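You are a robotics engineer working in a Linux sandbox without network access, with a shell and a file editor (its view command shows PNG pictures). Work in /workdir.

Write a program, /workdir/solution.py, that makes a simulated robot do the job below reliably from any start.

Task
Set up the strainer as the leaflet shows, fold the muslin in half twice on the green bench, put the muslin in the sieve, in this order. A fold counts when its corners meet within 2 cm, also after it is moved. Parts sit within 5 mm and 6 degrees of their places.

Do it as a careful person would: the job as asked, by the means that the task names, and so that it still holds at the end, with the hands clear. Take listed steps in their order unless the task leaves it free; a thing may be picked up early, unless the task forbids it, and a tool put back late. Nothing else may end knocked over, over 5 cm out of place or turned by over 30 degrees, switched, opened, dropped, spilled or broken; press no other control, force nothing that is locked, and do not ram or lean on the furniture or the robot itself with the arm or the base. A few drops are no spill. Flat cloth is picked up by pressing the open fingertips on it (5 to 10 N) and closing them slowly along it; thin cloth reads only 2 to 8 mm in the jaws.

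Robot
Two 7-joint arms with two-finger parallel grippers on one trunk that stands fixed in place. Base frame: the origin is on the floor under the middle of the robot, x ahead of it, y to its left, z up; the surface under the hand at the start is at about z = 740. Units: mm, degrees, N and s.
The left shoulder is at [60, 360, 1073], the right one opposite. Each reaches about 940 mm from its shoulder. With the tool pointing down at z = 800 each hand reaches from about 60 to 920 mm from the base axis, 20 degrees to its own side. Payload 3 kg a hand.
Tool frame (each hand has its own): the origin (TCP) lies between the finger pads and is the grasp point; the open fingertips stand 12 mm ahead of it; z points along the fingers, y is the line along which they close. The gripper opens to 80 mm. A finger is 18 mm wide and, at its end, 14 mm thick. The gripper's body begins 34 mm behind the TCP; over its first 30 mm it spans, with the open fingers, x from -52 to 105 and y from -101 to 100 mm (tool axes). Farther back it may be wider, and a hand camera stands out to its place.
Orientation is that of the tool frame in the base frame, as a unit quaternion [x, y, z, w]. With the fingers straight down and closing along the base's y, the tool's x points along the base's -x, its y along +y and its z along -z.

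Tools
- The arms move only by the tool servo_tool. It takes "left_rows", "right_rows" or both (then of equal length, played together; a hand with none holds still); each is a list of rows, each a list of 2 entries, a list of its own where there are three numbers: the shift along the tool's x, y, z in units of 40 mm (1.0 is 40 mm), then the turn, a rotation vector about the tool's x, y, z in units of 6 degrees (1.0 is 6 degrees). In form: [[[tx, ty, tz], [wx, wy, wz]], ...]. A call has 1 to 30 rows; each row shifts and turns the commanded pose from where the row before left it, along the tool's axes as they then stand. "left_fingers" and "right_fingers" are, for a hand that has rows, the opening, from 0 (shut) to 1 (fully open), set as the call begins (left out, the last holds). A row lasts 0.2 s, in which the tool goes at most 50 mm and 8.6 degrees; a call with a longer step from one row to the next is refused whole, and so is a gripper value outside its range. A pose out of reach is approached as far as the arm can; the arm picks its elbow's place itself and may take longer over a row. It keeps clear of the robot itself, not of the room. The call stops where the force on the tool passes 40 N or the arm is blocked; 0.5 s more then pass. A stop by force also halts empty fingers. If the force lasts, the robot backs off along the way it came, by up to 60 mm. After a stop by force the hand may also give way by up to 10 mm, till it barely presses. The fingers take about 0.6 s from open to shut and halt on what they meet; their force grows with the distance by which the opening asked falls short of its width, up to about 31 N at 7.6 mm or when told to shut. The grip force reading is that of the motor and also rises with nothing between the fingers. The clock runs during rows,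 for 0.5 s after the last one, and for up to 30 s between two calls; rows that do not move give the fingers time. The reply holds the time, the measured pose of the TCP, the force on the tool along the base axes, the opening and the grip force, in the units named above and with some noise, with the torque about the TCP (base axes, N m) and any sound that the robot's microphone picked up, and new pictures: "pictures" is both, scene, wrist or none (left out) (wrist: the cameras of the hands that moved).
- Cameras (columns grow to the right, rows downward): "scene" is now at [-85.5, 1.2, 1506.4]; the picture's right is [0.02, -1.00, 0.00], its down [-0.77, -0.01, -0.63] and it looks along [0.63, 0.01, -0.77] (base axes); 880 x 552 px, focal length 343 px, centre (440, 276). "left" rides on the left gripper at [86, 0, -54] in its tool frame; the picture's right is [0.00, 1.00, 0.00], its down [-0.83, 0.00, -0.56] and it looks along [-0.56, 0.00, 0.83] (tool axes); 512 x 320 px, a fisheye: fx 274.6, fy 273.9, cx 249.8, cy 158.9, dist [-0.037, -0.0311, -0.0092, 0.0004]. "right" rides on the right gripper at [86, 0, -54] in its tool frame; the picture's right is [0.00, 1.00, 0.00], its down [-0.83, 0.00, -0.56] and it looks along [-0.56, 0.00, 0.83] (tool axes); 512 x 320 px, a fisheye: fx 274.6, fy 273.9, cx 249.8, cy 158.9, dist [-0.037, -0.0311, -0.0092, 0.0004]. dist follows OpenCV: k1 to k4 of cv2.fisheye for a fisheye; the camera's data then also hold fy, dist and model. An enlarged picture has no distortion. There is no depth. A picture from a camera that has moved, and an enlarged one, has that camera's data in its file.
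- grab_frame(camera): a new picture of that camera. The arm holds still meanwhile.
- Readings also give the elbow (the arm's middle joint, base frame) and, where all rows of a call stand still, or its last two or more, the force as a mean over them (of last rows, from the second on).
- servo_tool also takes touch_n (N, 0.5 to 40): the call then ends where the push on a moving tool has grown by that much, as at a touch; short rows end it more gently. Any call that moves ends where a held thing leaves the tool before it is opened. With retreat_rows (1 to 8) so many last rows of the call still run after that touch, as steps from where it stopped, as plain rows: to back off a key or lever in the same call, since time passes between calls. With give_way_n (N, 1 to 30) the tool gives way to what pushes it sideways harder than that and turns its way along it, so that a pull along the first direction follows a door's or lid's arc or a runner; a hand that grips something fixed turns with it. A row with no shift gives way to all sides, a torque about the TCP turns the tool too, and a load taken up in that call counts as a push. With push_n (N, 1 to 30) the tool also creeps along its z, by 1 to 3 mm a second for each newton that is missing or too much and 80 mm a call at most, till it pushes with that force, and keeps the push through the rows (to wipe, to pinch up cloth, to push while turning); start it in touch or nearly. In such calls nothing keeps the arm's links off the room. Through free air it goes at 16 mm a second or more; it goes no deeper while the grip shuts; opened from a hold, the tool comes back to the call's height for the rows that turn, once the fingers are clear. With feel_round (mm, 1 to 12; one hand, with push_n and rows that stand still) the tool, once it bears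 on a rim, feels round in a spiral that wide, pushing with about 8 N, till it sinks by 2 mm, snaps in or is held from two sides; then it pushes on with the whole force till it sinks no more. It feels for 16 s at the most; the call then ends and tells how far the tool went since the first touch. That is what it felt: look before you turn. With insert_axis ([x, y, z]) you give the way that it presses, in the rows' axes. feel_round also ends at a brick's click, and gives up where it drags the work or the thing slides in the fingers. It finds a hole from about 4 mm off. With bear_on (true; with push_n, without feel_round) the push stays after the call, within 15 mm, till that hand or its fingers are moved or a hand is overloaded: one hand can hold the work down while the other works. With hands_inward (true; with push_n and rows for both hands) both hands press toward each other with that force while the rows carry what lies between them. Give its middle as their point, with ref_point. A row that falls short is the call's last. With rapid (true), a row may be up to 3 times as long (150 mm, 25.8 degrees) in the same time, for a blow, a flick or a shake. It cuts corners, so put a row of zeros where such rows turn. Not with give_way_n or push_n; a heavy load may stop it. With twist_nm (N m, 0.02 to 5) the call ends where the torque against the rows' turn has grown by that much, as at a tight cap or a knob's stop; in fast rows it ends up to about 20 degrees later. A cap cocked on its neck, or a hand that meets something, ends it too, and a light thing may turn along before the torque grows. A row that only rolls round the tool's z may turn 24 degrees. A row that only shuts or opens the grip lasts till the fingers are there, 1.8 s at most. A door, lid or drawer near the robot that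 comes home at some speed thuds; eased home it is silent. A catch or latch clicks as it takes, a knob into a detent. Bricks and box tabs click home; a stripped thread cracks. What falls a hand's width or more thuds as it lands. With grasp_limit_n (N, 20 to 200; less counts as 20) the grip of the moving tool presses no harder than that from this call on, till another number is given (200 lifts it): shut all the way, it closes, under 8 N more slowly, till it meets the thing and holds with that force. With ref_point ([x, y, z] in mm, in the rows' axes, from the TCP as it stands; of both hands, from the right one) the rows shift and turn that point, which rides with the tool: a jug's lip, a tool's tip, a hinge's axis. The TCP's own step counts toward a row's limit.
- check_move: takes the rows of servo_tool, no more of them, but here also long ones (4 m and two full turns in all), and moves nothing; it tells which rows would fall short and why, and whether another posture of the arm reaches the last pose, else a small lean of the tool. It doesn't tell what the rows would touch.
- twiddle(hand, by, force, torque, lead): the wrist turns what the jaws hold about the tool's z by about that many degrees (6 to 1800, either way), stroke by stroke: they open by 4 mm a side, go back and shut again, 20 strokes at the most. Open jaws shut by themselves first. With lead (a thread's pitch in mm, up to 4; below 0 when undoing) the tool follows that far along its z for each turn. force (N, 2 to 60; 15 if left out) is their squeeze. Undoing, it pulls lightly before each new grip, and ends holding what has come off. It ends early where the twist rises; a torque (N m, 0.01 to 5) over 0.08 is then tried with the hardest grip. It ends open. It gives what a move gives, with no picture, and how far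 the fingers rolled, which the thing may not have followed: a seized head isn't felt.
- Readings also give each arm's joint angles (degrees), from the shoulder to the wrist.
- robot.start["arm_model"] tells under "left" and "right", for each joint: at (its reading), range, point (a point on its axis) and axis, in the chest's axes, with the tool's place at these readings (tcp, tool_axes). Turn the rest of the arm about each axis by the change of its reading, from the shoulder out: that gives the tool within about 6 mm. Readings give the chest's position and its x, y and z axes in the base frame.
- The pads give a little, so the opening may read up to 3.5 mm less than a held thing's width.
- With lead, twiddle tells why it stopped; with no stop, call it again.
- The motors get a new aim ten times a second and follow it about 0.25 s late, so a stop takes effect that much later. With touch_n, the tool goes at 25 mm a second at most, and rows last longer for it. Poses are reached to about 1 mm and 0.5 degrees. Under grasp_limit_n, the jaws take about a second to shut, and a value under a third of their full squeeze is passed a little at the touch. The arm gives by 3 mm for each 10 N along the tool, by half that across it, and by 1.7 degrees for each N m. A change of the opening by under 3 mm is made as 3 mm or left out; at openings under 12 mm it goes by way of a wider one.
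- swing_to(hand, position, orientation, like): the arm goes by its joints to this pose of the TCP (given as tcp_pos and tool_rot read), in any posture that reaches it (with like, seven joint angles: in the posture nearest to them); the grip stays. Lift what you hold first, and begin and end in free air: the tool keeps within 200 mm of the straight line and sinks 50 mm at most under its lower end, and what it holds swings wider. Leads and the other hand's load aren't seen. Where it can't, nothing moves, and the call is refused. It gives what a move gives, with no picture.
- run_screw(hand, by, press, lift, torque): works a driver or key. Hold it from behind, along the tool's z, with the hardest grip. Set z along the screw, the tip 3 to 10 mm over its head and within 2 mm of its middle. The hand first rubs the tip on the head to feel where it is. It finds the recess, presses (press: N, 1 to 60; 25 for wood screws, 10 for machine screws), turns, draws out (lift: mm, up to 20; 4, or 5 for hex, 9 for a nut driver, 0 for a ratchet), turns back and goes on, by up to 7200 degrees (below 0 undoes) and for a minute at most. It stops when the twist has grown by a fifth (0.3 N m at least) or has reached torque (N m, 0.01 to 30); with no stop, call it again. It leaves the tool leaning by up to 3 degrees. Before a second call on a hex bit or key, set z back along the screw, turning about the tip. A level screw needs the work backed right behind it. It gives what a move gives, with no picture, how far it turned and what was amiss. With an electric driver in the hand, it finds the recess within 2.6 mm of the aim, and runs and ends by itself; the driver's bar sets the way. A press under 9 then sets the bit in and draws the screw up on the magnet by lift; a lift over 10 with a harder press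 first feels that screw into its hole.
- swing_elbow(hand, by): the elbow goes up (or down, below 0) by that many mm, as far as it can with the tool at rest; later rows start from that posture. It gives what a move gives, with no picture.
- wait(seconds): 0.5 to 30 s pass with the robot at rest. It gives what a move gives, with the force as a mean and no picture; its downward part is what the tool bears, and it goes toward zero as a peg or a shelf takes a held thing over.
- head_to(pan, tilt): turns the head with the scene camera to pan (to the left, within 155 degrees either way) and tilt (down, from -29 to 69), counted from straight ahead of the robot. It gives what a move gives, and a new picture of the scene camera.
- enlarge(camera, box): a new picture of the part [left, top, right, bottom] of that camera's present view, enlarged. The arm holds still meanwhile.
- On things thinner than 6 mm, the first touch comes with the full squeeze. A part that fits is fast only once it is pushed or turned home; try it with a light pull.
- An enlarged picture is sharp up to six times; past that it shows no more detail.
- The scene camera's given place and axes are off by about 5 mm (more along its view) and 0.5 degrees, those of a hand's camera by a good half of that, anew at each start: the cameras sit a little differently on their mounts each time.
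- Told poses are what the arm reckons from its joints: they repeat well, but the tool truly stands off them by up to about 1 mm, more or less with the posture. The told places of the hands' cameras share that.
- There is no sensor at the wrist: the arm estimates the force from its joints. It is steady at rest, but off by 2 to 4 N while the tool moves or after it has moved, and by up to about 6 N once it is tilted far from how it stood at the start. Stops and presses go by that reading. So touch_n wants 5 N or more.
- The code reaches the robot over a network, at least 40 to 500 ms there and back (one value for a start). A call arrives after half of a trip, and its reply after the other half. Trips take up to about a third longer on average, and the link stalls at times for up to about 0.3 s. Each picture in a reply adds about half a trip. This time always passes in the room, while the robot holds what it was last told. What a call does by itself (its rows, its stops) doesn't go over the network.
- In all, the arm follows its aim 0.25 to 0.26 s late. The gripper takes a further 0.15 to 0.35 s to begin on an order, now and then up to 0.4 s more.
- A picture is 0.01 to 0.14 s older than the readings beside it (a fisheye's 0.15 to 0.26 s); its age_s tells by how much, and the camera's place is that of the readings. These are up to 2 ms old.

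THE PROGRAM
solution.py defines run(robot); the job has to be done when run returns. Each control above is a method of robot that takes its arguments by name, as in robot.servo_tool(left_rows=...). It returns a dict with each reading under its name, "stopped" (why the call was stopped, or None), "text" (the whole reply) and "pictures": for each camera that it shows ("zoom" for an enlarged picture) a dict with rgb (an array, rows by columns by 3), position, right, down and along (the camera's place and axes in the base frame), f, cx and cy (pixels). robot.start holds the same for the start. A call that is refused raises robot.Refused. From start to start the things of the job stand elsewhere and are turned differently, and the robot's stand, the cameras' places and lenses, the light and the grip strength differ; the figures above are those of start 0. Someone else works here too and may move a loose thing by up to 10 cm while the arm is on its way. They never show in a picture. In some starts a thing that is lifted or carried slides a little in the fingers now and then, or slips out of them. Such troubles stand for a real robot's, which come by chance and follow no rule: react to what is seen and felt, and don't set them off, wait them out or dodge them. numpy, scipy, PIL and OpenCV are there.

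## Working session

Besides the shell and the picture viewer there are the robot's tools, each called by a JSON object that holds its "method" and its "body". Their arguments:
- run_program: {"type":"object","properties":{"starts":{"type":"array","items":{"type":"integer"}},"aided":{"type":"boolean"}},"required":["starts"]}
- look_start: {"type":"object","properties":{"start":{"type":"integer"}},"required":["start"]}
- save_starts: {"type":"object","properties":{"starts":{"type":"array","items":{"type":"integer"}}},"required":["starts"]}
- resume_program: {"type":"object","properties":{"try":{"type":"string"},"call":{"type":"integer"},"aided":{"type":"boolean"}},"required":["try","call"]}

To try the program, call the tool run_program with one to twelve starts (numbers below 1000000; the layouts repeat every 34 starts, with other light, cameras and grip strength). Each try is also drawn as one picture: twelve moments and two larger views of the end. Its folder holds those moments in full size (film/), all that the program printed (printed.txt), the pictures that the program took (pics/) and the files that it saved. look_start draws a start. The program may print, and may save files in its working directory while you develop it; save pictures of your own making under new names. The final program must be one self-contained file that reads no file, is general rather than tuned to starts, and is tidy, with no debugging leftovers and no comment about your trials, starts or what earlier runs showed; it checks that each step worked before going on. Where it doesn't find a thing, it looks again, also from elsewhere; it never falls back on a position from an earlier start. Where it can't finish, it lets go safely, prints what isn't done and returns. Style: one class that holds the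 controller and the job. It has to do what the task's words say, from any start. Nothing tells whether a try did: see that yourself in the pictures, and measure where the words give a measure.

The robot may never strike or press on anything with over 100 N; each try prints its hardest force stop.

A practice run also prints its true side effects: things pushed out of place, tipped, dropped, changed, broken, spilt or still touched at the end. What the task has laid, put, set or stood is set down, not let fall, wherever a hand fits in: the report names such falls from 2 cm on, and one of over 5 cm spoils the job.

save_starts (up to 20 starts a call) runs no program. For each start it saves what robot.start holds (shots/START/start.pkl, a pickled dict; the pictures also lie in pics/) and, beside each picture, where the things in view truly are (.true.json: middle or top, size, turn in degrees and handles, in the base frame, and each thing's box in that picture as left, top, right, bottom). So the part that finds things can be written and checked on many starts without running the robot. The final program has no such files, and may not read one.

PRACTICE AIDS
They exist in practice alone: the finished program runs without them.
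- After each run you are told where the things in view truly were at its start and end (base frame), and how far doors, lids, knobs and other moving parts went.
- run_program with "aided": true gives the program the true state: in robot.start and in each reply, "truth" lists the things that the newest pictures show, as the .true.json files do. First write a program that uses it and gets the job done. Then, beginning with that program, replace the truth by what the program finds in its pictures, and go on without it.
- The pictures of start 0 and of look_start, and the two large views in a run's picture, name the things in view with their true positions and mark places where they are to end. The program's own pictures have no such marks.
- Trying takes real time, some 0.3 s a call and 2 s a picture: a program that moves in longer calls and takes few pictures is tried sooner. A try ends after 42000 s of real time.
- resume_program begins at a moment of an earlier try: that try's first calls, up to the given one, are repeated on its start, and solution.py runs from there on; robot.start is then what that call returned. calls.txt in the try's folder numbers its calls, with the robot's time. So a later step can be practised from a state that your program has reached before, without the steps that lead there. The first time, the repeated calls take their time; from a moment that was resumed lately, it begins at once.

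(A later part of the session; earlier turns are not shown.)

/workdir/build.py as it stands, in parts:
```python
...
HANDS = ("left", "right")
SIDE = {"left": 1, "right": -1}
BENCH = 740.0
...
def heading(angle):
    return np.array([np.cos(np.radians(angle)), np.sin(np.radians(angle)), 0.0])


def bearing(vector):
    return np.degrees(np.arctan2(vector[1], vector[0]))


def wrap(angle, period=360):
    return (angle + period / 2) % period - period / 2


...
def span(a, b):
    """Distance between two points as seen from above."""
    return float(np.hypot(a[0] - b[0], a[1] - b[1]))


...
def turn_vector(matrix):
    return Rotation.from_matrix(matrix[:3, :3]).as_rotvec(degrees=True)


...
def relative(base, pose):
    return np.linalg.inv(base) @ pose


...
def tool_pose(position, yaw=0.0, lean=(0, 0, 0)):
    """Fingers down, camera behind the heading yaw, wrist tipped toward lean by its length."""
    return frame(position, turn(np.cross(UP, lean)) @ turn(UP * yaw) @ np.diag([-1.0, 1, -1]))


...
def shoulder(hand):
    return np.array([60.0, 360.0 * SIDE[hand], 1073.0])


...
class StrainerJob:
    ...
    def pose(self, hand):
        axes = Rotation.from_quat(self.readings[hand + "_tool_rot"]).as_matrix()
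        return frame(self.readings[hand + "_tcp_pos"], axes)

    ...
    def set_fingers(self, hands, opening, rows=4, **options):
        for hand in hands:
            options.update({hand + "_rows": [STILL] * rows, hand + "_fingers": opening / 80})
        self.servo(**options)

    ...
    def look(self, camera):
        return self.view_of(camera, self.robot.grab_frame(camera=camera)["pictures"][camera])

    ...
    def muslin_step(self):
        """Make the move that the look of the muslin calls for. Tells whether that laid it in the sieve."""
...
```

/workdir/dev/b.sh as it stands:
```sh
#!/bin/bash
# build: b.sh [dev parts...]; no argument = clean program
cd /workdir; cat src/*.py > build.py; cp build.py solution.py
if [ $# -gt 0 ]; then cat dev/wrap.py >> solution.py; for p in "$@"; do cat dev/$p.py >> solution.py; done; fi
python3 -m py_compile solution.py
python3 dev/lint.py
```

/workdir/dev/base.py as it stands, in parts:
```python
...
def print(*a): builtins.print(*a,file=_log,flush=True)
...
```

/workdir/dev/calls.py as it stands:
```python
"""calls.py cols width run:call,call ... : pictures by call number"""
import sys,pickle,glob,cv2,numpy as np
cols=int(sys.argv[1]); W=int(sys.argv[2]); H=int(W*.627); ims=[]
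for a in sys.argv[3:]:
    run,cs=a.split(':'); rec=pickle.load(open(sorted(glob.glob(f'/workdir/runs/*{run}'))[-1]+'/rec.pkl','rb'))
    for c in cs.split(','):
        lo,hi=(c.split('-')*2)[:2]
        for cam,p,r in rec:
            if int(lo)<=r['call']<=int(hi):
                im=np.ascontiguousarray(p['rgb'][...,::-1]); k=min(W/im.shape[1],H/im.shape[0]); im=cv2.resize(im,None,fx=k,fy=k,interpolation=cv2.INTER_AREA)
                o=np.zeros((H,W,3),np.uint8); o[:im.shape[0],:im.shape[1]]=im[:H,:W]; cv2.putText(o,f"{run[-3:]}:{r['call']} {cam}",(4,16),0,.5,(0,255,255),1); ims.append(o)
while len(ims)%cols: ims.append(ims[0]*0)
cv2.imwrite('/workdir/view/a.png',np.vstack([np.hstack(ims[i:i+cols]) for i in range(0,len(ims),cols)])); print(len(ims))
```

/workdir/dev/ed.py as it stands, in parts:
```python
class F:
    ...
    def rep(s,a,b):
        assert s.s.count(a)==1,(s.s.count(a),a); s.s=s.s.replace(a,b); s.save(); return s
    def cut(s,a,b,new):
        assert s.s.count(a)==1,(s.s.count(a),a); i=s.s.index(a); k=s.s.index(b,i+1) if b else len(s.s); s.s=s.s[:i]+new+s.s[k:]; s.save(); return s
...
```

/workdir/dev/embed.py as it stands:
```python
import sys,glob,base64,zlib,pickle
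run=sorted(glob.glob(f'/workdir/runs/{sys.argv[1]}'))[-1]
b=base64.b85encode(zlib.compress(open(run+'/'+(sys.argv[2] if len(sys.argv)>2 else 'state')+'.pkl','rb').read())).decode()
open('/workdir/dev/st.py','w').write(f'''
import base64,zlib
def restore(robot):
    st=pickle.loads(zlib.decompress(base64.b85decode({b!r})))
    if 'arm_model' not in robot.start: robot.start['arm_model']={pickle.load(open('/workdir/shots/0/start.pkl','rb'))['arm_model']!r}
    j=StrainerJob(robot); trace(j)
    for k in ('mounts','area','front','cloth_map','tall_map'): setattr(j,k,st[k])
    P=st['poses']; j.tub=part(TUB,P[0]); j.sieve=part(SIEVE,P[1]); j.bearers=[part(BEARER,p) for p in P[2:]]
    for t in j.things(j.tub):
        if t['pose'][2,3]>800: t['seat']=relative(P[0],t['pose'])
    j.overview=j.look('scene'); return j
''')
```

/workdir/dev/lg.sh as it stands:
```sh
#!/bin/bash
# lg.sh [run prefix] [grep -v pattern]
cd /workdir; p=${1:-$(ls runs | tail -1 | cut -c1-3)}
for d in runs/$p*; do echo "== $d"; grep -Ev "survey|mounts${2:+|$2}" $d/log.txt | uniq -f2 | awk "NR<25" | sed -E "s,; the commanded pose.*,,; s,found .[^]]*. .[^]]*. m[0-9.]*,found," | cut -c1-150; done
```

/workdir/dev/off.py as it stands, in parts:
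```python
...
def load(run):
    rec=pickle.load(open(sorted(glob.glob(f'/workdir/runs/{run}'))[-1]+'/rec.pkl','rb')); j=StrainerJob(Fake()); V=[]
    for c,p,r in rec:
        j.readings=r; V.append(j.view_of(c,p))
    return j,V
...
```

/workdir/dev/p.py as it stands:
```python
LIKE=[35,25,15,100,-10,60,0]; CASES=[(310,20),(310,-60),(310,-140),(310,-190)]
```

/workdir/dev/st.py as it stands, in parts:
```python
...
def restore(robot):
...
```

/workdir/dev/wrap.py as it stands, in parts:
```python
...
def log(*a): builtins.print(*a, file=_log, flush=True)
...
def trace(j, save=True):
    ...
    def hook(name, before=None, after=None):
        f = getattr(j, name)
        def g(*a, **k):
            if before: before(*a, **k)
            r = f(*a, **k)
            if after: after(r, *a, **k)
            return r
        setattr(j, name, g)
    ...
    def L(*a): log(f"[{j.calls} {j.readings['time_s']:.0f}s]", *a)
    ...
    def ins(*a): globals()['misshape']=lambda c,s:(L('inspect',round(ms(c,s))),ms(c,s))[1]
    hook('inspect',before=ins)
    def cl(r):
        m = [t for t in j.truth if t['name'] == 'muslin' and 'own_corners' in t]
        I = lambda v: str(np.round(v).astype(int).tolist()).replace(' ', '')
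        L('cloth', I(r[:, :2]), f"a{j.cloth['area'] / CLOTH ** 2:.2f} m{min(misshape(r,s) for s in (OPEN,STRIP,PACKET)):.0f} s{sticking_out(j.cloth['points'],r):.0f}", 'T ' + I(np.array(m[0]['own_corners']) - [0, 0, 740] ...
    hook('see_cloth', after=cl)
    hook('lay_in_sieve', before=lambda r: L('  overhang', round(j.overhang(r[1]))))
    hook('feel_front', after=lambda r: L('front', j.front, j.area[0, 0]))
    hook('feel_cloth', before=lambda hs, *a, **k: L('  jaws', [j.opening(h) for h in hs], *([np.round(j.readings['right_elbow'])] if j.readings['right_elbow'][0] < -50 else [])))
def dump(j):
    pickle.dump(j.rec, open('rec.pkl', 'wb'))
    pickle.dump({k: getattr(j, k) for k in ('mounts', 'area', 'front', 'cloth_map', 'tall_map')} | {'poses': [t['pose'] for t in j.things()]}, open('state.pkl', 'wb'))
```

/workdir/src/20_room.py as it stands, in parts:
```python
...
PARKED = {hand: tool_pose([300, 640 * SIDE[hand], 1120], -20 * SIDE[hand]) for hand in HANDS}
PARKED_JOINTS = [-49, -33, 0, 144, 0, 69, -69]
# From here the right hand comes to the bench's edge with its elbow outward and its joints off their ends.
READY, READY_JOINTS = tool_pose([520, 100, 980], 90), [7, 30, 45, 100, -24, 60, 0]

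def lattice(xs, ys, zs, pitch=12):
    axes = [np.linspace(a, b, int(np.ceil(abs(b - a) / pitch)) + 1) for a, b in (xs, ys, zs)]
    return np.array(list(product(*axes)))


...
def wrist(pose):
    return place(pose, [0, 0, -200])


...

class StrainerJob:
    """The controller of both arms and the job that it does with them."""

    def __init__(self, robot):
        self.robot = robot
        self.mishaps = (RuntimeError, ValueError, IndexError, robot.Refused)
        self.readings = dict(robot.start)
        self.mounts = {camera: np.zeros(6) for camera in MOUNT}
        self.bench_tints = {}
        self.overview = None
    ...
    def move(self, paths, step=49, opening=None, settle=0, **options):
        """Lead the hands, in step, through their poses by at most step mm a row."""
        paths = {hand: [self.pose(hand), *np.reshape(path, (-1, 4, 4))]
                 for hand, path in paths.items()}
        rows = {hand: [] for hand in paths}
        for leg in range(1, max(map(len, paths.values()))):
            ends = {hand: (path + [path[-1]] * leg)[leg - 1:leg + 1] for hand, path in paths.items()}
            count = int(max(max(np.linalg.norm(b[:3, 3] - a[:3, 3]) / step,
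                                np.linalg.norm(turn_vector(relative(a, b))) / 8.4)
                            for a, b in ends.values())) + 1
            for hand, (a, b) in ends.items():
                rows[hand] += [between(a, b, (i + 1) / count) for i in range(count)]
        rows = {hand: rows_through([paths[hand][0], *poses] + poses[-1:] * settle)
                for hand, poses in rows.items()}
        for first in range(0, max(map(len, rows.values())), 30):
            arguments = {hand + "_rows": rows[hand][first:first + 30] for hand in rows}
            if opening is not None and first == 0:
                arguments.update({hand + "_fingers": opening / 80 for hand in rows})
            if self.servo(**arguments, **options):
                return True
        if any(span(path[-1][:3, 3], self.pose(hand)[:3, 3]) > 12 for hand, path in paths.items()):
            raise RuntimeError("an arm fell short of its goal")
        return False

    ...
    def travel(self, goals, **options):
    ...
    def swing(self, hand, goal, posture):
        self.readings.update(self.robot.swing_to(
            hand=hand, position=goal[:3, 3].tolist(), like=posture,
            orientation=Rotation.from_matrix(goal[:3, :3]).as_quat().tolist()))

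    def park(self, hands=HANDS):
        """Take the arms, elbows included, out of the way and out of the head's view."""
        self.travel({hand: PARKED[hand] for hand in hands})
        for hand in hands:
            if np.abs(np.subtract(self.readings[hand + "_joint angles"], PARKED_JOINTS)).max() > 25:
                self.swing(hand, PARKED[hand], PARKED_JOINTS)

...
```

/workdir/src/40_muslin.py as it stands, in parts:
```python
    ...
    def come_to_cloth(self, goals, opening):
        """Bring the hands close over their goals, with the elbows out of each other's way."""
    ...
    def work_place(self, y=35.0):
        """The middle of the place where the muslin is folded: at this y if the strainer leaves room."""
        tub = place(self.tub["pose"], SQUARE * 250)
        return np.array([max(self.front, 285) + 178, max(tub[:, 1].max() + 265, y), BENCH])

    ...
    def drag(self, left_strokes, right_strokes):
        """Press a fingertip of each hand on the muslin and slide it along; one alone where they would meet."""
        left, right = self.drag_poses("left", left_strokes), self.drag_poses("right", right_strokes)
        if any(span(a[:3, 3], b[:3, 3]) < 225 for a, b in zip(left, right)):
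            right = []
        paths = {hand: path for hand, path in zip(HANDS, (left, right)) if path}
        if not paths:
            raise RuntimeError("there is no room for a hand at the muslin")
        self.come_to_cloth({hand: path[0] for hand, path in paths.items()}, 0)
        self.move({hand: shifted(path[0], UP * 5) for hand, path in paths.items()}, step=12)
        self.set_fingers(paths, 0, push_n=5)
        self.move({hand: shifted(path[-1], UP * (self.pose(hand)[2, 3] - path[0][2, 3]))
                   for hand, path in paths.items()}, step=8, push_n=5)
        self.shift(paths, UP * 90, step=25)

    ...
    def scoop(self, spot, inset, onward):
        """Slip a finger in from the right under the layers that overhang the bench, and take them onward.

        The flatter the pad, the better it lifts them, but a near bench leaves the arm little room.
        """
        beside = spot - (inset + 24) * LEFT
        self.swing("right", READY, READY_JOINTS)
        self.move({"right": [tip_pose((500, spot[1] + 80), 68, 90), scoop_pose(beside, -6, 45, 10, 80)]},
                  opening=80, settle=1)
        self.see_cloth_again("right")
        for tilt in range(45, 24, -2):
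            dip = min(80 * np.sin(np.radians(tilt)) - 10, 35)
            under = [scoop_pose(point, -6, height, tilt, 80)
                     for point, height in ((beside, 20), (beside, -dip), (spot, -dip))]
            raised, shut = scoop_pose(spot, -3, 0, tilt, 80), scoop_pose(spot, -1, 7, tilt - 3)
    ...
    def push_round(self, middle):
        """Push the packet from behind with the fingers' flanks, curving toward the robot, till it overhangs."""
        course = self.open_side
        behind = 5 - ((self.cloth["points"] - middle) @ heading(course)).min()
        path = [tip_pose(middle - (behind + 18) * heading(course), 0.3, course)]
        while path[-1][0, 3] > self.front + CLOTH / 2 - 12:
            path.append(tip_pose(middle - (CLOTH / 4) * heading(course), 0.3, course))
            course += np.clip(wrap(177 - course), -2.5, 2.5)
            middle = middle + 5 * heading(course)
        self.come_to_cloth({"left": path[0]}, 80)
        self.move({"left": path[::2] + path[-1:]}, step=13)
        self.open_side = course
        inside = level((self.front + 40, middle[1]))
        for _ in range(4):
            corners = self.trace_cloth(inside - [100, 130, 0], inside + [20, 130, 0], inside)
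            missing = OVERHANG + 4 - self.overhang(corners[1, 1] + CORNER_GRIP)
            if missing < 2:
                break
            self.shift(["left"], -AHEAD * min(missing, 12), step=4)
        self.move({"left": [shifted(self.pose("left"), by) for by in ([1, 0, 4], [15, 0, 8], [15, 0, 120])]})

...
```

```bash
cd /workdir; cut -c1-1600 runs/097_start229/log.txt; python3 dev/calls.py 2 640 097_start229:1-12
```

```text
both time_s: 326.2 | left_tcp_pos: [344.0, 89.6, 754.4] | left_tool_rot: [0.5, 0.866, 0.0, -0.003] | left_ft_force: [-0.8, 0.9, 1.7] | left_mean force: [-0.58, 1.02, 1.49] | left_ft_torque: [-0.37, 0.05, -0.1] | left_opening: 0.0 | left_grip_force: 23.3 | left_joint angles: [-101.3, -25.2, 156.1, 149.6, 53.6, 12.4, -56.2] | left_elbow: [132.9, 167.9, 1327.0] | right_tcp_pos: [461.1, -116.1, 756.8] | right_tool_rot: [-0.492, 0.861, -0.129, 0.002] | right_ft_force: [0.6, -0.6, 5.9] | right_mean force: [0.9, -0.31, 4.73] | right_ft_torque: [-0.09, 0.09, 0.09] | right_opening: 0.0 | right_grip_force: 23.1 | right_joint angles: [3.9, 30.5, 25.6, 134.4, -61.5, 31.7, 23.9] | right_elbow: [281.0, -309.2, 1307.9] | left joints allow a turn about the tool's z of: [160.0, -190.0] | right joints allow a turn about the tool's z of: [130.0, -240.0] | chest position: [-0.3, -0.1, 1072.9] | chest axes: [[1.0, 0.0, 0.0001], [0.0, 1.0, 0.0], [-0.0001, 0.0, 1.0]] | head pan, tilt: [1.2, 52.5]
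left time_s: 331.6 | left_tcp_pos: [344.5, 89.1, 753.8] | left_tool_rot: [0.5, 0.866, 0.0, -0.003] | left_ft_force: [-1.0, 0.8, 5.0] | left_mean force: [-0.95, 0.49, 4.02] | left_ft_torque: [-0.15, 0.11, 0.0] | left_opening: 0.0 | left_grip_force: 23.5 | left_joint angles: [-101.4, -25.3, 156.2, 149.5, 53.9, 12.4, -56.4] | left_elbow: [132.9, 166.8, 1325.9] | right_tcp_pos: [521.6, -215.4, 815.3] | right_tool_rot: [-0.493, 0.86, -0.133, -0.001] | right_ft_force: [2.6, 2.0, 0.6] | right_mean force: [2.46, 2.14, 0.63] | right_ft_torque: [-0.43, 0.16, 0.07] | right_opening: 0.0 | right_grip_force: 23.5 | right_joint angles: [-8.7, 20.6, 25.6, 137.5, -52.2, 30.4, 2.7] | right_elbow: [243.9, -352.0, 1341.9] | left joints allow a turn about the tool's z of: [160.0, -190.0] | chest position: [-0.2, -0.1, 1072.9] | chest axes: [[1.0, 0.0, 0.0], [0.0, 1.0, 0.0], [0.0, 0.0, 1.0]] | head pan, tilt: [1.2, 52.5]
6
```

View /workdir/view/a.png

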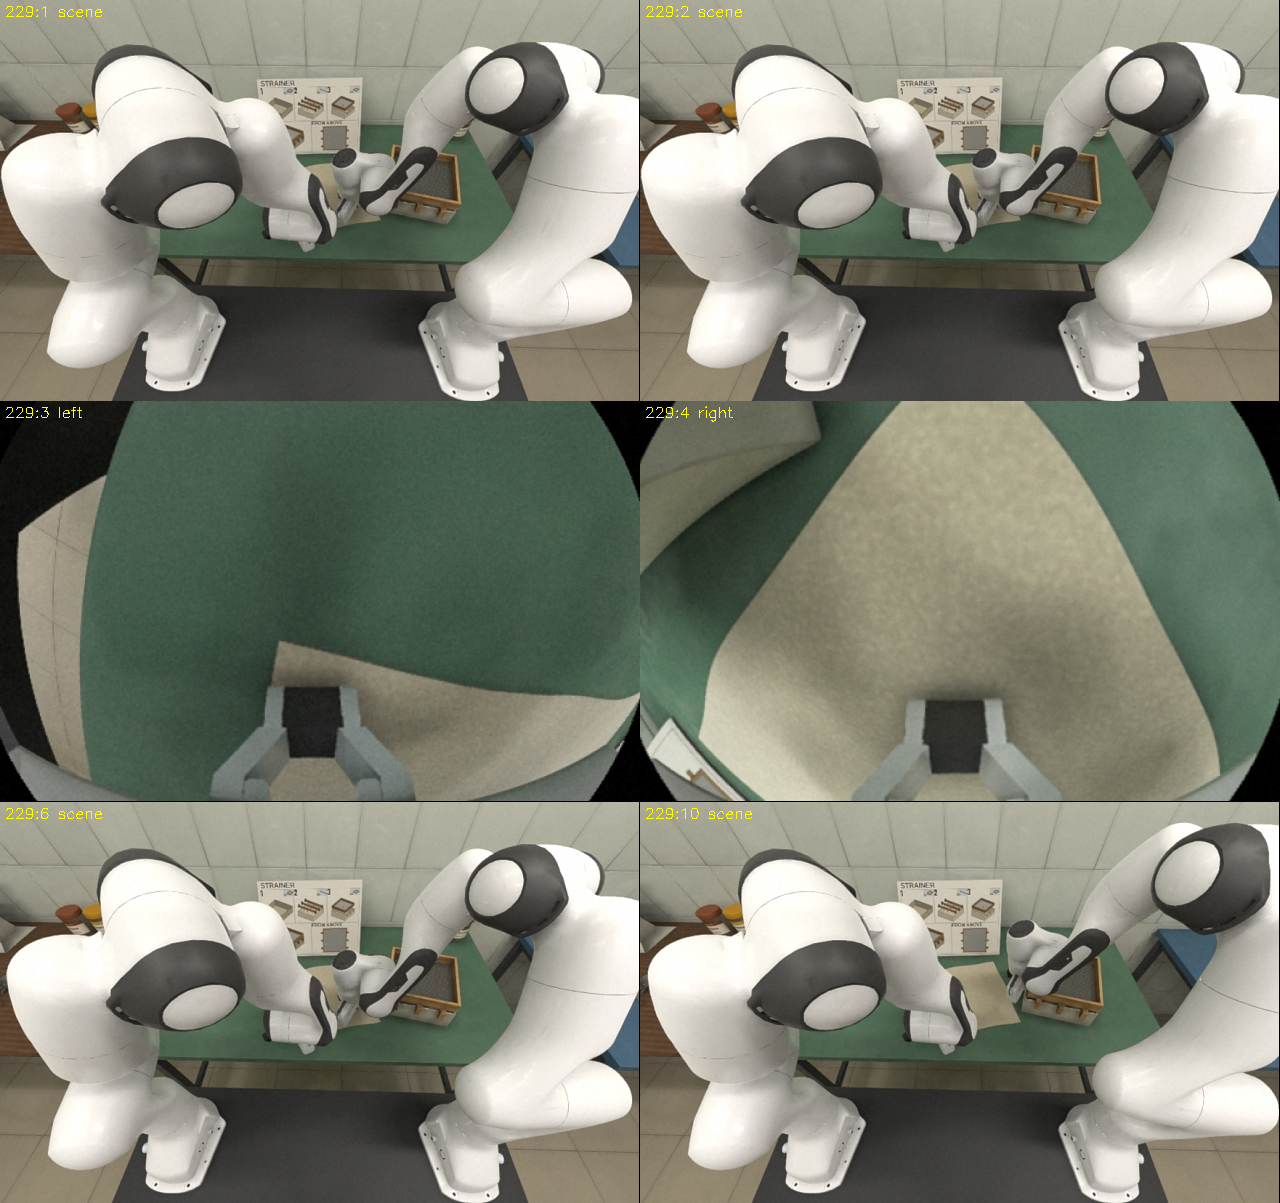

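```bash
cd /workdir; cat > dev/x4.py <<'E'
def run(robot):
    j=restore(robot)
    def show(t): log(t,j.readings['text'][-2500:].replace('\n',' | '))
    try:
        show('start')
        j.look('left'); j.look('right')
        j.set_fingers(HANDS,0,rows=1); show('both')
    except Exception: log(*[l for l in traceback.format_exc().splitlines() if "^" not in l][-3:])
    finally: dump(j)
E
dev/b.sh st x4
```

```text
(no output)
```

{"method": "resume_program", "body": {"try": "096_start229", "call": 163}}

```text
start 229: the program ran to its end; ended at 331 s after 4 calls; force stops 0; side effects: muslin is still touched; picture: runs/098_start229/film.png
truly, at the start (base frame, mm): straining tub middle [542.0, -351.0, 777.0], turned 166.0 degrees; wooden bearer middle [310.0, 322.0, 759.0], turned -89.0 degrees; wooden bearer middle [316.0, -5.0, 759.0], turned -99.0 degrees; wooden bearer middle [329.0, -376.0, 759.0], turned -83.0 degrees; sieve middle [570.0, 354.0, 758.0], turned -76.0 degrees; muslin middle [530.0, -12.0, 741.0], its own corners [[343.0, 101.0, 771.0], [413.0, -206.0, 741.0], [725.0, -124.0, 741.0], [636.0, 185.0, 741.0]], 100% lying open; green bench top [620.0, 0.0, 740.0], turned -90.0 degrees; sieve top [570.0, 354.0, 744.0], turned -76.0 degrees; leaflet middle [850.0, 62.0, 873.0], turned -87.0 degrees
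truly, at the end (base frame, mm): straining tub middle [543.0, -351.0, 777.0], turned 166.0 degrees; wooden bearer middle [543.0, -350.0, 814.0], turned 166.0 degrees; wooden bearer middle [524.0, -423.0, 814.0], turned 166.0 degrees; wooden bearer middle [561.0, -277.0, 814.0], turned -14.0 degrees; sieve middle [544.0, -352.0, 841.0], turned 166.0 degrees; muslin middle [465.0, 56.0, 740.0], its own corners [[299.0, 225.0, 740.0], [299.0, -88.0, 741.0], [621.0, -107.0, 741.0], [620.0, 216.0, 741.0]], 100% lying open; green bench top [620.0, 0.0, 740.0], turned -90.0 degrees; sieve top [544.0, -352.0, 827.0], turned 166.0 degrees
```

```bash
cd /workdir; cut -c1-1600 runs/098_start229/log.txt; python3 dev/calls.py 1 880 098_start229:1
```

```text
start time_s: 327.7 | left_tcp_pos: [316.4, 211.7, 753.8] | left_tool_rot: [0.501, 0.865, 0.0, 0.0] | left_ft_force: [-2.2, -1.9, 7.3] | left_ft_torque: [-0.19, -0.04, -0.02] | left_opening: 0.0 | left_grip_force: 23.5 | left_joint angles: [-116.4, -20.1, 164.8, 159.9, 83.3, 5.2, -94.2] | left_elbow: [161.0, 205.1, 1342.1] | right_tcp_pos: [375.2, -25.7, 756.7] | right_tool_rot: [-0.493, 0.86, -0.133, 0.002] | right_ft_force: [3.4, -2.5, 12.0] | right_ft_torque: [0.28, 0.1, -0.05] | right_opening: 0.0 | right_grip_force: 23.4 | right_joint angles: [14.9, 31.4, 30.5, 134.4, -58.3, 36.3, 35.6] | right_elbow: [267.0, -262.2, 1305.9] | left joints allow a turn about the tool's z of: [110.0, -210.0] | right joints allow a turn about the tool's z of: [170.0, -250.0] | the left forearm leant on something, up to 16 N | chest position: [-0.4, -0.1, 1072.9] | chest axes: [[1.0, 0.0, 0.0002], [0.0, 1.0, 0.0], [-0.0002, 0.0, 1.0]] | head pan, tilt: [1.2, 52.5]
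[4 328s] EXTRA the left forearm leant on something, up to 16 N 
both time_s: 330.9 | left_tcp_pos: [316.4, 211.6, 753.8] | left_tool_rot: [0.501, 0.865, 0.0, -0.001] | left_ft_force: [-2.6, -1.5, 6.3] | left_mean force: [-2.53, -1.57, 6.4] | left_ft_torque: [-0.19, -0.07, -0.04] | left_opening: 0.0 | left_grip_force: 23.2 | left_joint angles: [-116.4, -20.1, 164.7, 160.0, 83.1, 5.2, -94.1] | left_elbow: [161.0, 205.1, 1342.1] | right_tcp_pos: [375.1, -25.7, 756.7] | right_tool_rot: [-0.494, 0.859, -0.132, 0.002] | right_ft_force: [3.7, -1.5, 12.2] | right_mean force: [3.7, -1.55, 12.12] | right_ft_torque: [0.31, 0.07, -0.05] | right_opening: 0.0 | right_grip_force: 23.7 | right_joint angles: [14.9, 31.4, 30.5, 134.4, -58.3, 36.3, 35.7] | right_elbow: [267.0, -262.2, 1305.9] | left joints allow a turn about the tool's z of: [110.0, -210.0] | right joints allow a turn about the tool's z of: [170.0, -250.0] | the left forearm leant on something, up to 16 N | chest position: [-0.3, -0.1, 1072.9] | chest axes: [[1.0, 0.0, 0.0002], [0.0, 1.0, 0.0], [-0.0002, 0.0, 1.0]] | head pan, tilt: [1.2, 52.5]
1
```

View /workdir/view/a.png

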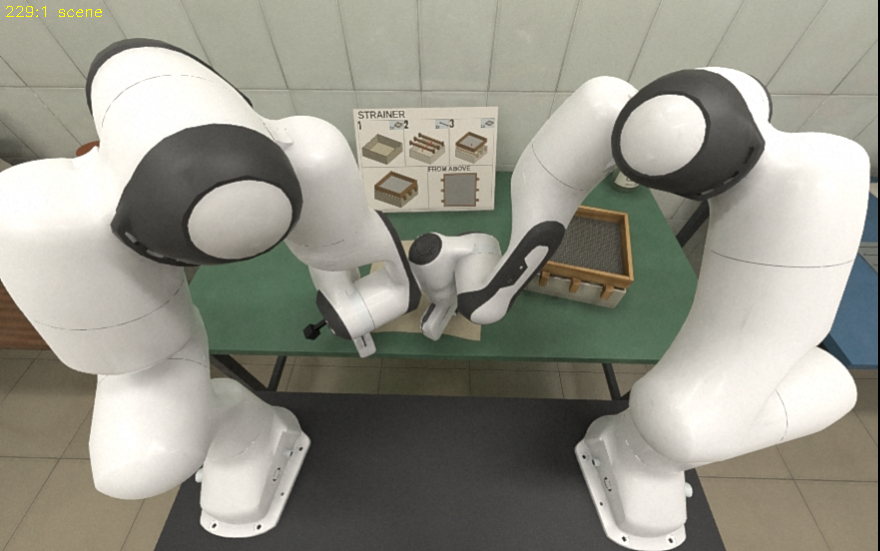

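```bash
cd /workdir; grep -n -i -B3 -A2 "leant" runs/073_start190/log.txt | cut -c1-200; grep -n -B3 -A3 STOP runs/090_start222/log.txt runs/091_start230/log.txt | cut -c1-260; cat dev/ed.py; python3 - <<'E'
import pickle,numpy as np,glob
# postures at the look before each drag / fold in recent runs
for d in sorted(glob.glob('/workdir/runs/09[01]*')+glob.glob('/workdir/runs/084*')):
    rec=pickle.load(open(d+'/rec.pkl','rb'))
    for c,p,r in rec:
        if c=='right' and r['left_tcp_pos'][2]<800 and r['right_tcp_pos'][2]<800:
            I=lambda k: np.round(r[k]).astype(int).tolist()
            print(d[-3:],r['call'],'L',I('left_tcp_pos')[:2],I('left_joint angles'),I('left_elbow')[1],'R',I('right_tcp_pos')[:2],I('right_joint angles'),I('right_elbow')[1])
E
```

```text
40-[226 402s] cloth [[489,186],[477,-125],[790,-140],[807,174]] a0.94 T [[488,186,1],[479,-129,1],[797,-140,1],[808,178,1]]
41-[228 412s] EXTRA left hand out of reach, approached as far as the arm can row 9 (row 9: the arm would meet the other arm; short by 11.0 mm and 3.0 degrees)
42-[228 412s] EXTRA right hand out of reach, approached as far as the arm can row 9 (row 9: the arm would meet the other arm; short by 9.0 mm and 3.0 degrees)
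43:[228 412s] EXTRA the right wrist leant on something, up to 9 N 
44-[229 415s] STOP stopped in row 2 (left hand): the arm was blocked (arm near the other arm); the commanded pose is now the measured one
45-[229 416s] PRINT Trying again: stopped in row 2 (left hand): the arm was blocked (arm near the other arm); the commanded pose is now the measured one
runs/090_start222/log.txt-28-[209 381s]   jaws [2.0]
runs/090_start222/log.txt-29-[214 396s] survey [ 588 -377  740]0.97 [ 588 -377  823]0.96 [ 588 -377  814]0.95 [ 516 -399  814]0.95 [ 660 -355  814]0.97
runs/090_start222/log.txt-30-[215 396s] cloth [[486,128],[457,-25],[610,-40],[643,118]] a0.25 m10 s9 T [[611,-31,4],[615,-32,3],[613,-40,2],[611,-34,1]]
runs/090_start222/log.txt:31:[219 404s] STOP stopped in row 6 (left hand): the force on the tool passed its limit at 40 N (the readings are from after the stop); the
runs/090_start222/log.txt-32-[219 406s] PRINT Setback: stopped in row 6 (left hand): the force on the tool passed its limit at 40 N (the readings are from after the stop); the commanded pose is now the measured one
runs/090_start222/log.txt-33-[222 412s] survey [ 588 -377  740]0.98 [ 588 -377  823]0.96 [ 588 -377  814]0.95 [ 516 -399  814]0.95 [ 660 -355  814]0.97
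runs/090_start222/log.txt-34-[223 412s] cloth [[488,125],[449,-26],[599,-54],[638,102]] a0.25 m10 s8 T [[601,-45,4],[606,-45,3],[603,-53,2],[602,-46,1]]
--
runs/091_start230/log.txt-33-[224 413s]   jaws [2.4]
runs/091_start230/log.txt-34-[229 428s] survey [ 730 -454  740]0.96 [ 730 -454  823]0.98 [ 655 -458  814]0.97 [ 805 -449  814]0.96 [ 730 -454  814]0.94
runs/091_start230/log.txt-35-[230 428s] cloth [[582,115],[554,-41],[708,-46],[722,110]] a0.24 m15 s11 T [[707,-46,3],[711,-45,3],[711,-46,2],[709,-44,1]]
runs/091_start230/log.txt:36:[234 436s] STOP stopped in row 9 (left hand): the force on the tool passed its limit at 40 N (the readings are from after the stop); the
runs/091_start230/log.txt-37-[234 439s] PRINT Setback: stopped in row 9 (left hand): the force on the tool passed its limit at 40 N (the readings are from after the stop); the commanded pose is now the measured one
runs/091_start230/log.txt-38-[237 445s] survey [ 730 -454  740]0.96 [ 730 -454  823]0.98 [ 655 -458  814]0.97 [ 805 -449  814]0.96 [ 730 -454  814]0.94
runs/091_start230/log.txt-39-[238 445s] cloth [[596,102],[524,-44],[669,-94],[730,52]] a0.24 m13 s10 T [[668,-93,3],[672,-92,3],[672,-93,2],[671,-91,1]]
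class F:
    def __init__(s,p): s.p='/workdir/'+p; s.s=open(s.p).read()
    def rep(s,a,b):
        assert s.s.count(a)==1,(s.s.count(a),a); s.s=s.s.replace(a,b); s.save(); return s
    def cut(s,a,b,new):
        assert s.s.count(a)==1,(s.s.count(a),a); i=s.s.index(a); k=s.s.index(b,i+1) if b else len(s.s); s.s=s.s[:i]+new+s.s[k:]; s.save(); return s
    def save(s): open(s.p,'w').write(s.s)Traceback (most recent call last):
  File "<stdin>", line 4, in <module>
FileNotFoundError: [Errno 2] No such file or directory: '/workdir/runs/084_start208/rec.pkl'
```

```bash
cd /workdir; python3 - <<'E'
import pickle,numpy as np,glob,os
for d in sorted(glob.glob('/workdir/runs/09[01]*')):
    if not os.path.exists(d+'/rec.pkl'): continue
    rec=pickle.load(open(d+'/rec.pkl','rb'))
    for c,p,r in rec:
        I=lambda k: np.round(r[k]).astype(int).tolist()
        if c=='right' and r['left_tcp_pos'][2]<800 and r['right_tcp_pos'][2]<800:
            print(d[-3:],r['call'],'L',I('left_tcp_pos')[:2],I('left_joint angles'),I('left_elbow')[1],'R',I('right_tcp_pos')[:2],I('right_joint angles'),I('right_elbow')[1])
        if c=='left' and r['left_tcp_pos'][2]<800 and r['right_tcp_pos'][2]>800 and r['call']>170:
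            print(d[-3:],r['call'],'  push L',I('left_tcp_pos')[:2],I('left_joint angles'),I('left_elbow')[1])
E
df -h /workdir | tail -1; du -sh runs
```

```text
/dev/vda        252G  2.9G   79G   4% /
1.3G	runs
```

```bash
cd /workdir; ls runs/091_start230 runs/090_start222; python3 dev/embed.py 091_start230; cat > dev/x5.py <<'E'
def run(robot):
    j=restore(robot)
    I=lambda k: np.round(j.readings[k],1).tolist()
    mv=j.move
    def move(paths,step=49,**k):
        if step==13:
            P=paths['left']
            for i in range(0,len(P),3):
                try: mv({'left':P[i:i+3]},step=13)
                except RuntimeError as e: log(e)
                log(i,I('left_tcp_pos'),I('left_ft_force'),I('left_ft_torque'),np.round(j.readings['left_joint angles']), turn_vector(relative(P[i:i+3][-1],j.pose('left'))))
                j.look('left')
            raise KeyError
        return mv(paths,step,**k)
    j.move=move
    try:
        j.muslin_step()
    except Exception: log(*[l for l in traceback.format_exc().splitlines() if "^" not in l][-3:])
    finally: dump(j)
E
dev/b.sh st x5
```

```text
runs/090_start222:
calls.txt
film.png
log.txt
printed.txt
solution.py
state.pkl

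runs/091_start230:
calls.txt
film.png
log.txt
printed.txt
solution.py
state.pkl
```

{"method": "resume_program", "body": {"try": "091_start230", "call": 228}}

```text
start 230: the program ran to its end; ended at 450 s after 22 calls; force stops 1, the hardest at 40 N; side effects: muslin is still touched; picture: runs/099_start230/film.png
truly, at the start (base frame, mm): straining tub middle [731.0, -451.0, 777.0], turned 94.0 degrees; wooden bearer middle [499.0, 218.0, 759.0], turned -85.0 degrees; wooden bearer middle [479.0, -177.0, 759.0], turned -94.0 degrees; wooden bearer middle [503.0, -528.0, 759.0], turned -66.0 degrees; sieve middle [684.0, 187.0, 758.0], turned -95.0 degrees; muslin middle [667.0, -97.0, 750.0], its own corners [[517.0, -2.0, 741.0], [574.0, -237.0, 741.0], [784.0, -194.0, 741.0], [759.0, 52.0, 741.0]], 57% lying open; green bench top [770.0, -100.0, 740.0], turned -90.0 degrees; sieve top [684.0, 187.0, 744.0], turned -95.0 degrees
truly, at the end (base frame, mm): straining tub middle [730.0, -452.0, 777.0], turned 93.0 degrees; wooden bearer middle [655.0, -457.0, 814.0], turned -87.0 degrees; wooden bearer middle [804.0, -448.0, 814.0], turned -87.0 degrees; wooden bearer middle [730.0, -453.0, 814.0], turned 93.0 degrees; sieve middle [730.0, -453.0, 841.0], turned -87.0 degrees; muslin middle [471.0, -53.0, 744.0], its own corners [[387.0, -115.0, 739.0], [388.0, -119.0, 739.0], [387.0, -119.0, 738.0], [389.0, -118.0, 737.0]], 27% lying open; green bench top [770.0, -100.0, 740.0], turned -90.0 degrees; sieve top [730.0, -453.0, 827.0], turned 93.0 degrees; leaflet middle [974.0, -22.0, 873.0], turned -99.0 degrees
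```

```bash
cd /workdir; cut -c1-260 runs/099_start230/log.txt; python3 dev/calls.py 3 426 099_start230:6-22
```

```text
[2 428s] survey [ 730 -454  740]0.93 [ 730 -454  823]0.00 [ 655 -458  814]0.00 [ 805 -449  814]0.00 [ 730 -454  814]0.00
[3 428s] cloth [[582,115],[554,-41],[708,-46],[722,110]] a0.24 m15 s11 
[7 438s] STOP stopped in row 4 (left hand): the force on the tool passed its limit at 40 N (the readings are from after the stop); the
stopped in row 4 (left hand): the force on the tool passed its limit at 40 N (the readings are from after the stop); the commanded pose is now the measured one
0 [651.4, 140.8, 752.7] [-2.9, -1.1, 3.6] [0.1, 0.0, 0.0] [ -2.  46.  22. 105. -29.  34. -56.] [-0.1  0.2 -7.4]
3 [665.3, 63.3, 752.6] [0.1, 0.0, 0.9] [0.1, 0.1, -0.0] [  3.  53.  26.  93. -33.  41. -72.] [-0.1  0.1 -0.3]
6 [664.7, 27.2, 752.6] [-0.3, 0.4, 1.6] [-0.0, -0.0, 0.0] [  4.  57.  29.  88. -35.  44. -85.] [0.  0.  0.4]
9 [655.8, -6.5, 752.7] [2.1, 2.7, 4.2] [-0.1, -0.1, 0.2] [  6.  59.  31.  85. -38.  47. -96.] [ 0.1 -0.1 -0.1]
12 [635.6, -39.6, 752.4] [2.8, -0.1, 3.6] [0.2, 0.2, 0.0] [   8.   60.   34.   85.  -40.   48. -106.] [ 0.  0. -0.]
15 [611.7, -63.5, 752.6] [2.4, -0.4, 4.7] [0.2, -0.2, -0.1] [   8.   60.   36.   86.  -43.   48. -117.] [-0.   0.1 -0.1]
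18 [580.9, -70.9, 752.6] [1.8, 0.0, 3.9] [0.0, -0.2, 0.1] [   8.   58.   37.   92.  -45.   46. -119.] [-0.  -0.1 -0.1]
21 [556.9, -69.2, 752.4] [4.4, 1.2, 7.8] [0.0, -0.2, 0.0] [   8.   56.   37.   97.  -46.   44. -116.] [ 0.1 -0.   0.4]
  File "solution.py", line 1746, in move     raise KeyError KeyError
9
```

View /workdir/view/a.png

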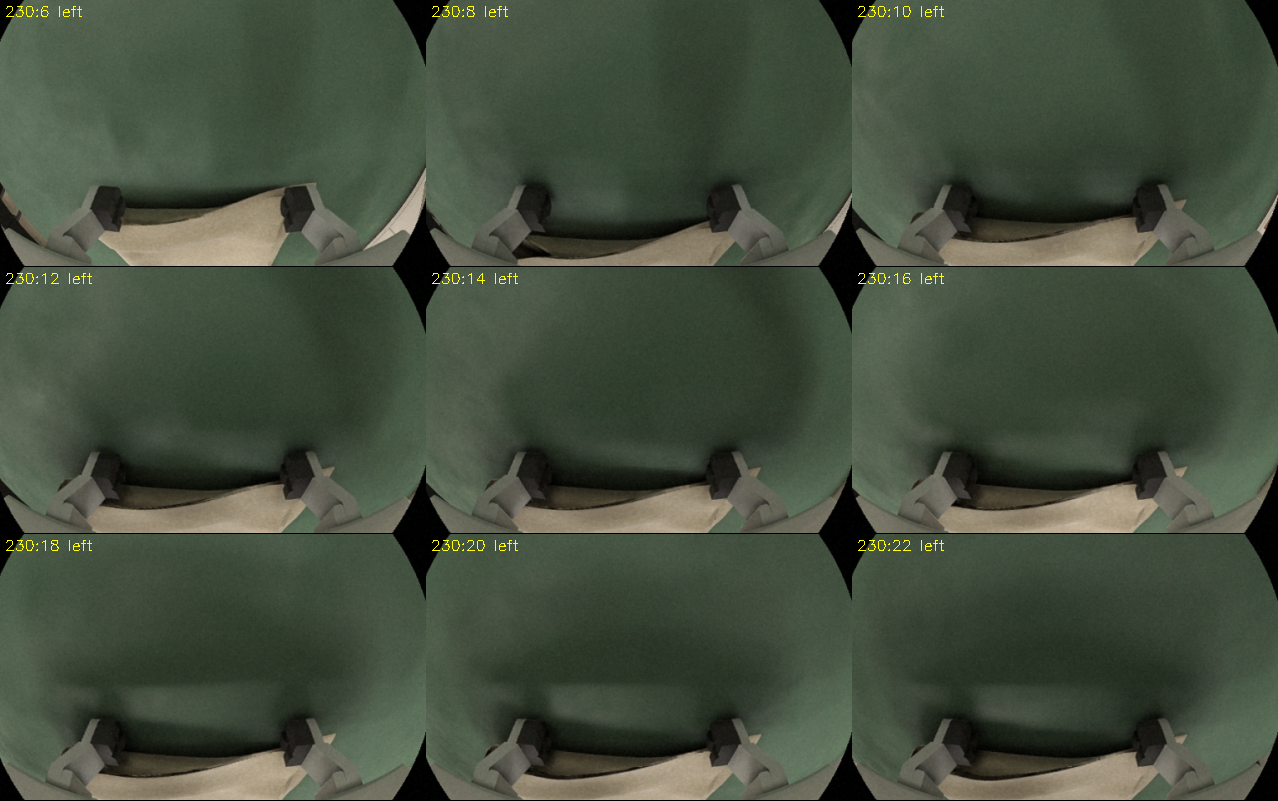

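```bash
cd /workdir; rm -rf dev/src_bak1; cp -r src dev/src_bak3; python3 - <<'E'
exec(open('/workdir/dev/ed.py').read())
f=F('src/20_room.py')
f.cut("# From here the right hand comes","\n\ndef lattice","""# A posture with the elbow outward and all joints off their ends, for a hand straight ahead of its shoulder.
OPEN_JOINTS = np.array([-38, 30, 45, 100, -24, 60, 0])
""")
f.rep('''    def park(self, hands=HANDS):
        """Take the arms, elbows included, out of the way and out of the head's view."""
        self.travel({hand: PARKED[hand] for hand in hands})
''','''    def swing_in(self, hand, goal):
        """Take a parked arm over the bench in the posture that suits work near its front edge."""
        inward = -SIDE[hand] * bearing(goal[:3, 3] - shoulder(hand))
        self.swing(hand, goal, (OPEN_JOINTS + inward * np.eye(7)[0]).tolist())

    def park(self, hands=HANDS):
        """Take the arms, elbows included, out of the way and out of the head's view."""
        try:
            self.travel({hand: PARKED[hand] for hand in hands})
        except FellShort:
            if any(self.pose(hand)[2, 3] < BENCH + 190 for hand in hands):
                raise
''')
f.rep('''raise RuntimeError("an arm fell short of its goal")''','''raise FellShort("an arm fell short of its goal")''')
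f.rep('''class StrainerJob:
''','''class FellShort(RuntimeError):
    """An arm could not follow its rows."""


class StrainerJob:
''')
f=F('src/40_muslin.py')
f.rep('''self.swing("right", READY, READY_JOINTS)''','''self.swing_in("right", tool_pose([520, 100, 980], 90))''')
f.rep('''if any(span(a[:3, 3], b[:3, 3]) < 225 for a, b in zip(left, right)):''','''if any(min(span(a[:3, 3], b[:3, 3]), span(wrist(a), wrist(b))) < 230 for a, b in zip(left, right)):''')
f.rep('''        self.come_to_cloth({hand: path[0] for hand, path in paths.items()}, 0)
''','''        for hand in paths:
            self.swing_in(hand, tool_pose([600, 200 * SIDE[hand], 960], -45 * SIDE[hand]))
        self.come_to_cloth({hand: path[0] for hand, path in paths.items()}, 0)
''')
f.rep("max(self.front, 285) + 178","max(self.front, 335) + 178")
f.rep("heading(course), 0.3, course)]","heading(course), 1.5, course)]")
f.rep("heading(course), 0.3, course))","heading(course), 1.5, course))")
f=F('dev/wrap.py')
f.rep("    hook('feel_front'","""    hook('raise_elbow', before=lambda h: L('  raise elbow', h, np.round(j.readings[h+'_joint angles'])))
    def posture(r, goals, o):
        for h in goals:
            q=np.round(j.readings[h+'_joint angles']).astype(int)
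            if abs(q[2])>100 or abs(q[4])>75: L('  posture', h, j.pose(h)[:2,3].round(), q)
    hook('come_to_cloth', after=posture)
    hook('feel_front'""")
E
python3 dev/embed.py 096_start229; dev/b.sh st r3
```

```text
(no output)
```

{"method": "resume_program", "body": {"try": "096_start229", "call": 151, "aided": true}}

```text
start 229: the program ran to its end; ended at 561 s after 113 calls; force stops 0; side effects: none; picture: runs/100_start229/film.png
truly, at the start (base frame, mm): straining tub middle [542.0, -351.0, 777.0], turned 166.0 degrees; wooden bearer middle [310.0, 322.0, 759.0], turned -89.0 degrees; wooden bearer middle [316.0, -5.0, 759.0], turned -99.0 degrees; wooden bearer middle [329.0, -376.0, 759.0], turned -83.0 degrees; sieve middle [570.0, 354.0, 758.0], turned -76.0 degrees; muslin middle [530.0, -12.0, 741.0], its own corners [[343.0, 101.0, 771.0], [413.0, -206.0, 741.0], [725.0, -124.0, 741.0], [636.0, 185.0, 741.0]], 100% lying open; green bench top [620.0, 0.0, 740.0], turned -90.0 degrees; sieve top [570.0, 354.0, 744.0], turned -76.0 degrees; leaflet middle [850.0, 62.0, 873.0], turned -87.0 degrees
truly, at the end (base frame, mm): straining tub middle [543.0, -351.0, 777.0], turned 166.0 degrees; wooden bearer middle [543.0, -350.0, 814.0], turned 166.0 degrees; wooden bearer middle [524.0, -423.0, 814.0], turned 166.0 degrees; wooden bearer middle [561.0, -277.0, 814.0], turned -14.0 degrees; sieve middle [544.0, -352.0, 841.0], turned 166.0 degrees; muslin middle [557.0, -324.0, 841.0], its own corners [[445.0, -398.0, 848.0], [453.0, -406.0, 842.0], [458.0, -381.0, 828.0], [640.0, -235.0, 812.0]], 29% lying open; green bench top [620.0, 0.0, 740.0], turned -90.0 degrees; sieve top [544.0, -352.0, 827.0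], turned 166.0 degrees
```

```bash
cd /workdir; dev/lg.sh; python3 - <<'E'
import pickle,numpy as np,glob,os
d=sorted(glob.glob('/workdir/runs/*'))[-1]
for c,p,r in pickle.load(open(d+'/rec.pkl','rb')):
    I=lambda k: np.round(r[k]).astype(int).tolist()
    if c=='right' and r['left_tcp_pos'][2]<800 and r['right_tcp_pos'][2]<800:
        print(d[-3:],r['call'],'L',I('left_tcp_pos')[:2],I('left_joint angles'),I('left_elbow')[1],'R',I('right_tcp_pos')[:2],I('right_joint angles'),I('right_elbow')[1])
E
```

```text
== runs/100_start229
[4 306s] cloth [[325,100],[414,-206],[722,-123],[632,183]] a0.98 m6 s11 T [[325,103,1],[413,-206,1],[725,-124,1],[636,185,1]]
[15 331s] cloth [[344,211],[340,-100],[660,-113],[664,205]] a0.97 m8 s11 T [[343,211,1],[342,-103,1],[665,-113,1],[666,210,1]]
[24 357s]   jaws [2.3, 2.3]
[33 387s] cloth [[250,146],[234,-10],[556,-14],[568,145]] a0.49 m9 s9 T [[234,-11,-7],[240,-12,0],[561,-14,2],[554,-12,1]]
[54 422s]   jaws [2.3]
[61 445s] cloth [[428,146],[412,-12],[558,-18],[566,142]] a0.24 m13 s17 T [[562,-18,3],[559,-15,2],[560,-14,2],[553,-11,1]]
[76 477s] cloth [[207,2],[240,-142],[410,-101],[372,37]] a0.26 m11 s10 T [[239,-143,1],[253,-145,2],[257,-146,1],[258,-139,0]]
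[76 477s]   overhang 28
[97 511s]   jaws [2.7]
[110 552s] inspect 40
[110 552s] PRINT Setback: the muslin does not lie neatly in the sieve
[113 560s] END
229 20 L [652, 44] [1, 51, 31, 95, -35, 43, -134] 314 R [371, 53] [28, 30, 22, 131, -29, 23, 75] -228
```

```bash
cd /workdir; python3 dev/calls.py 3 426 100_start229:61-113
```

```text
15
```

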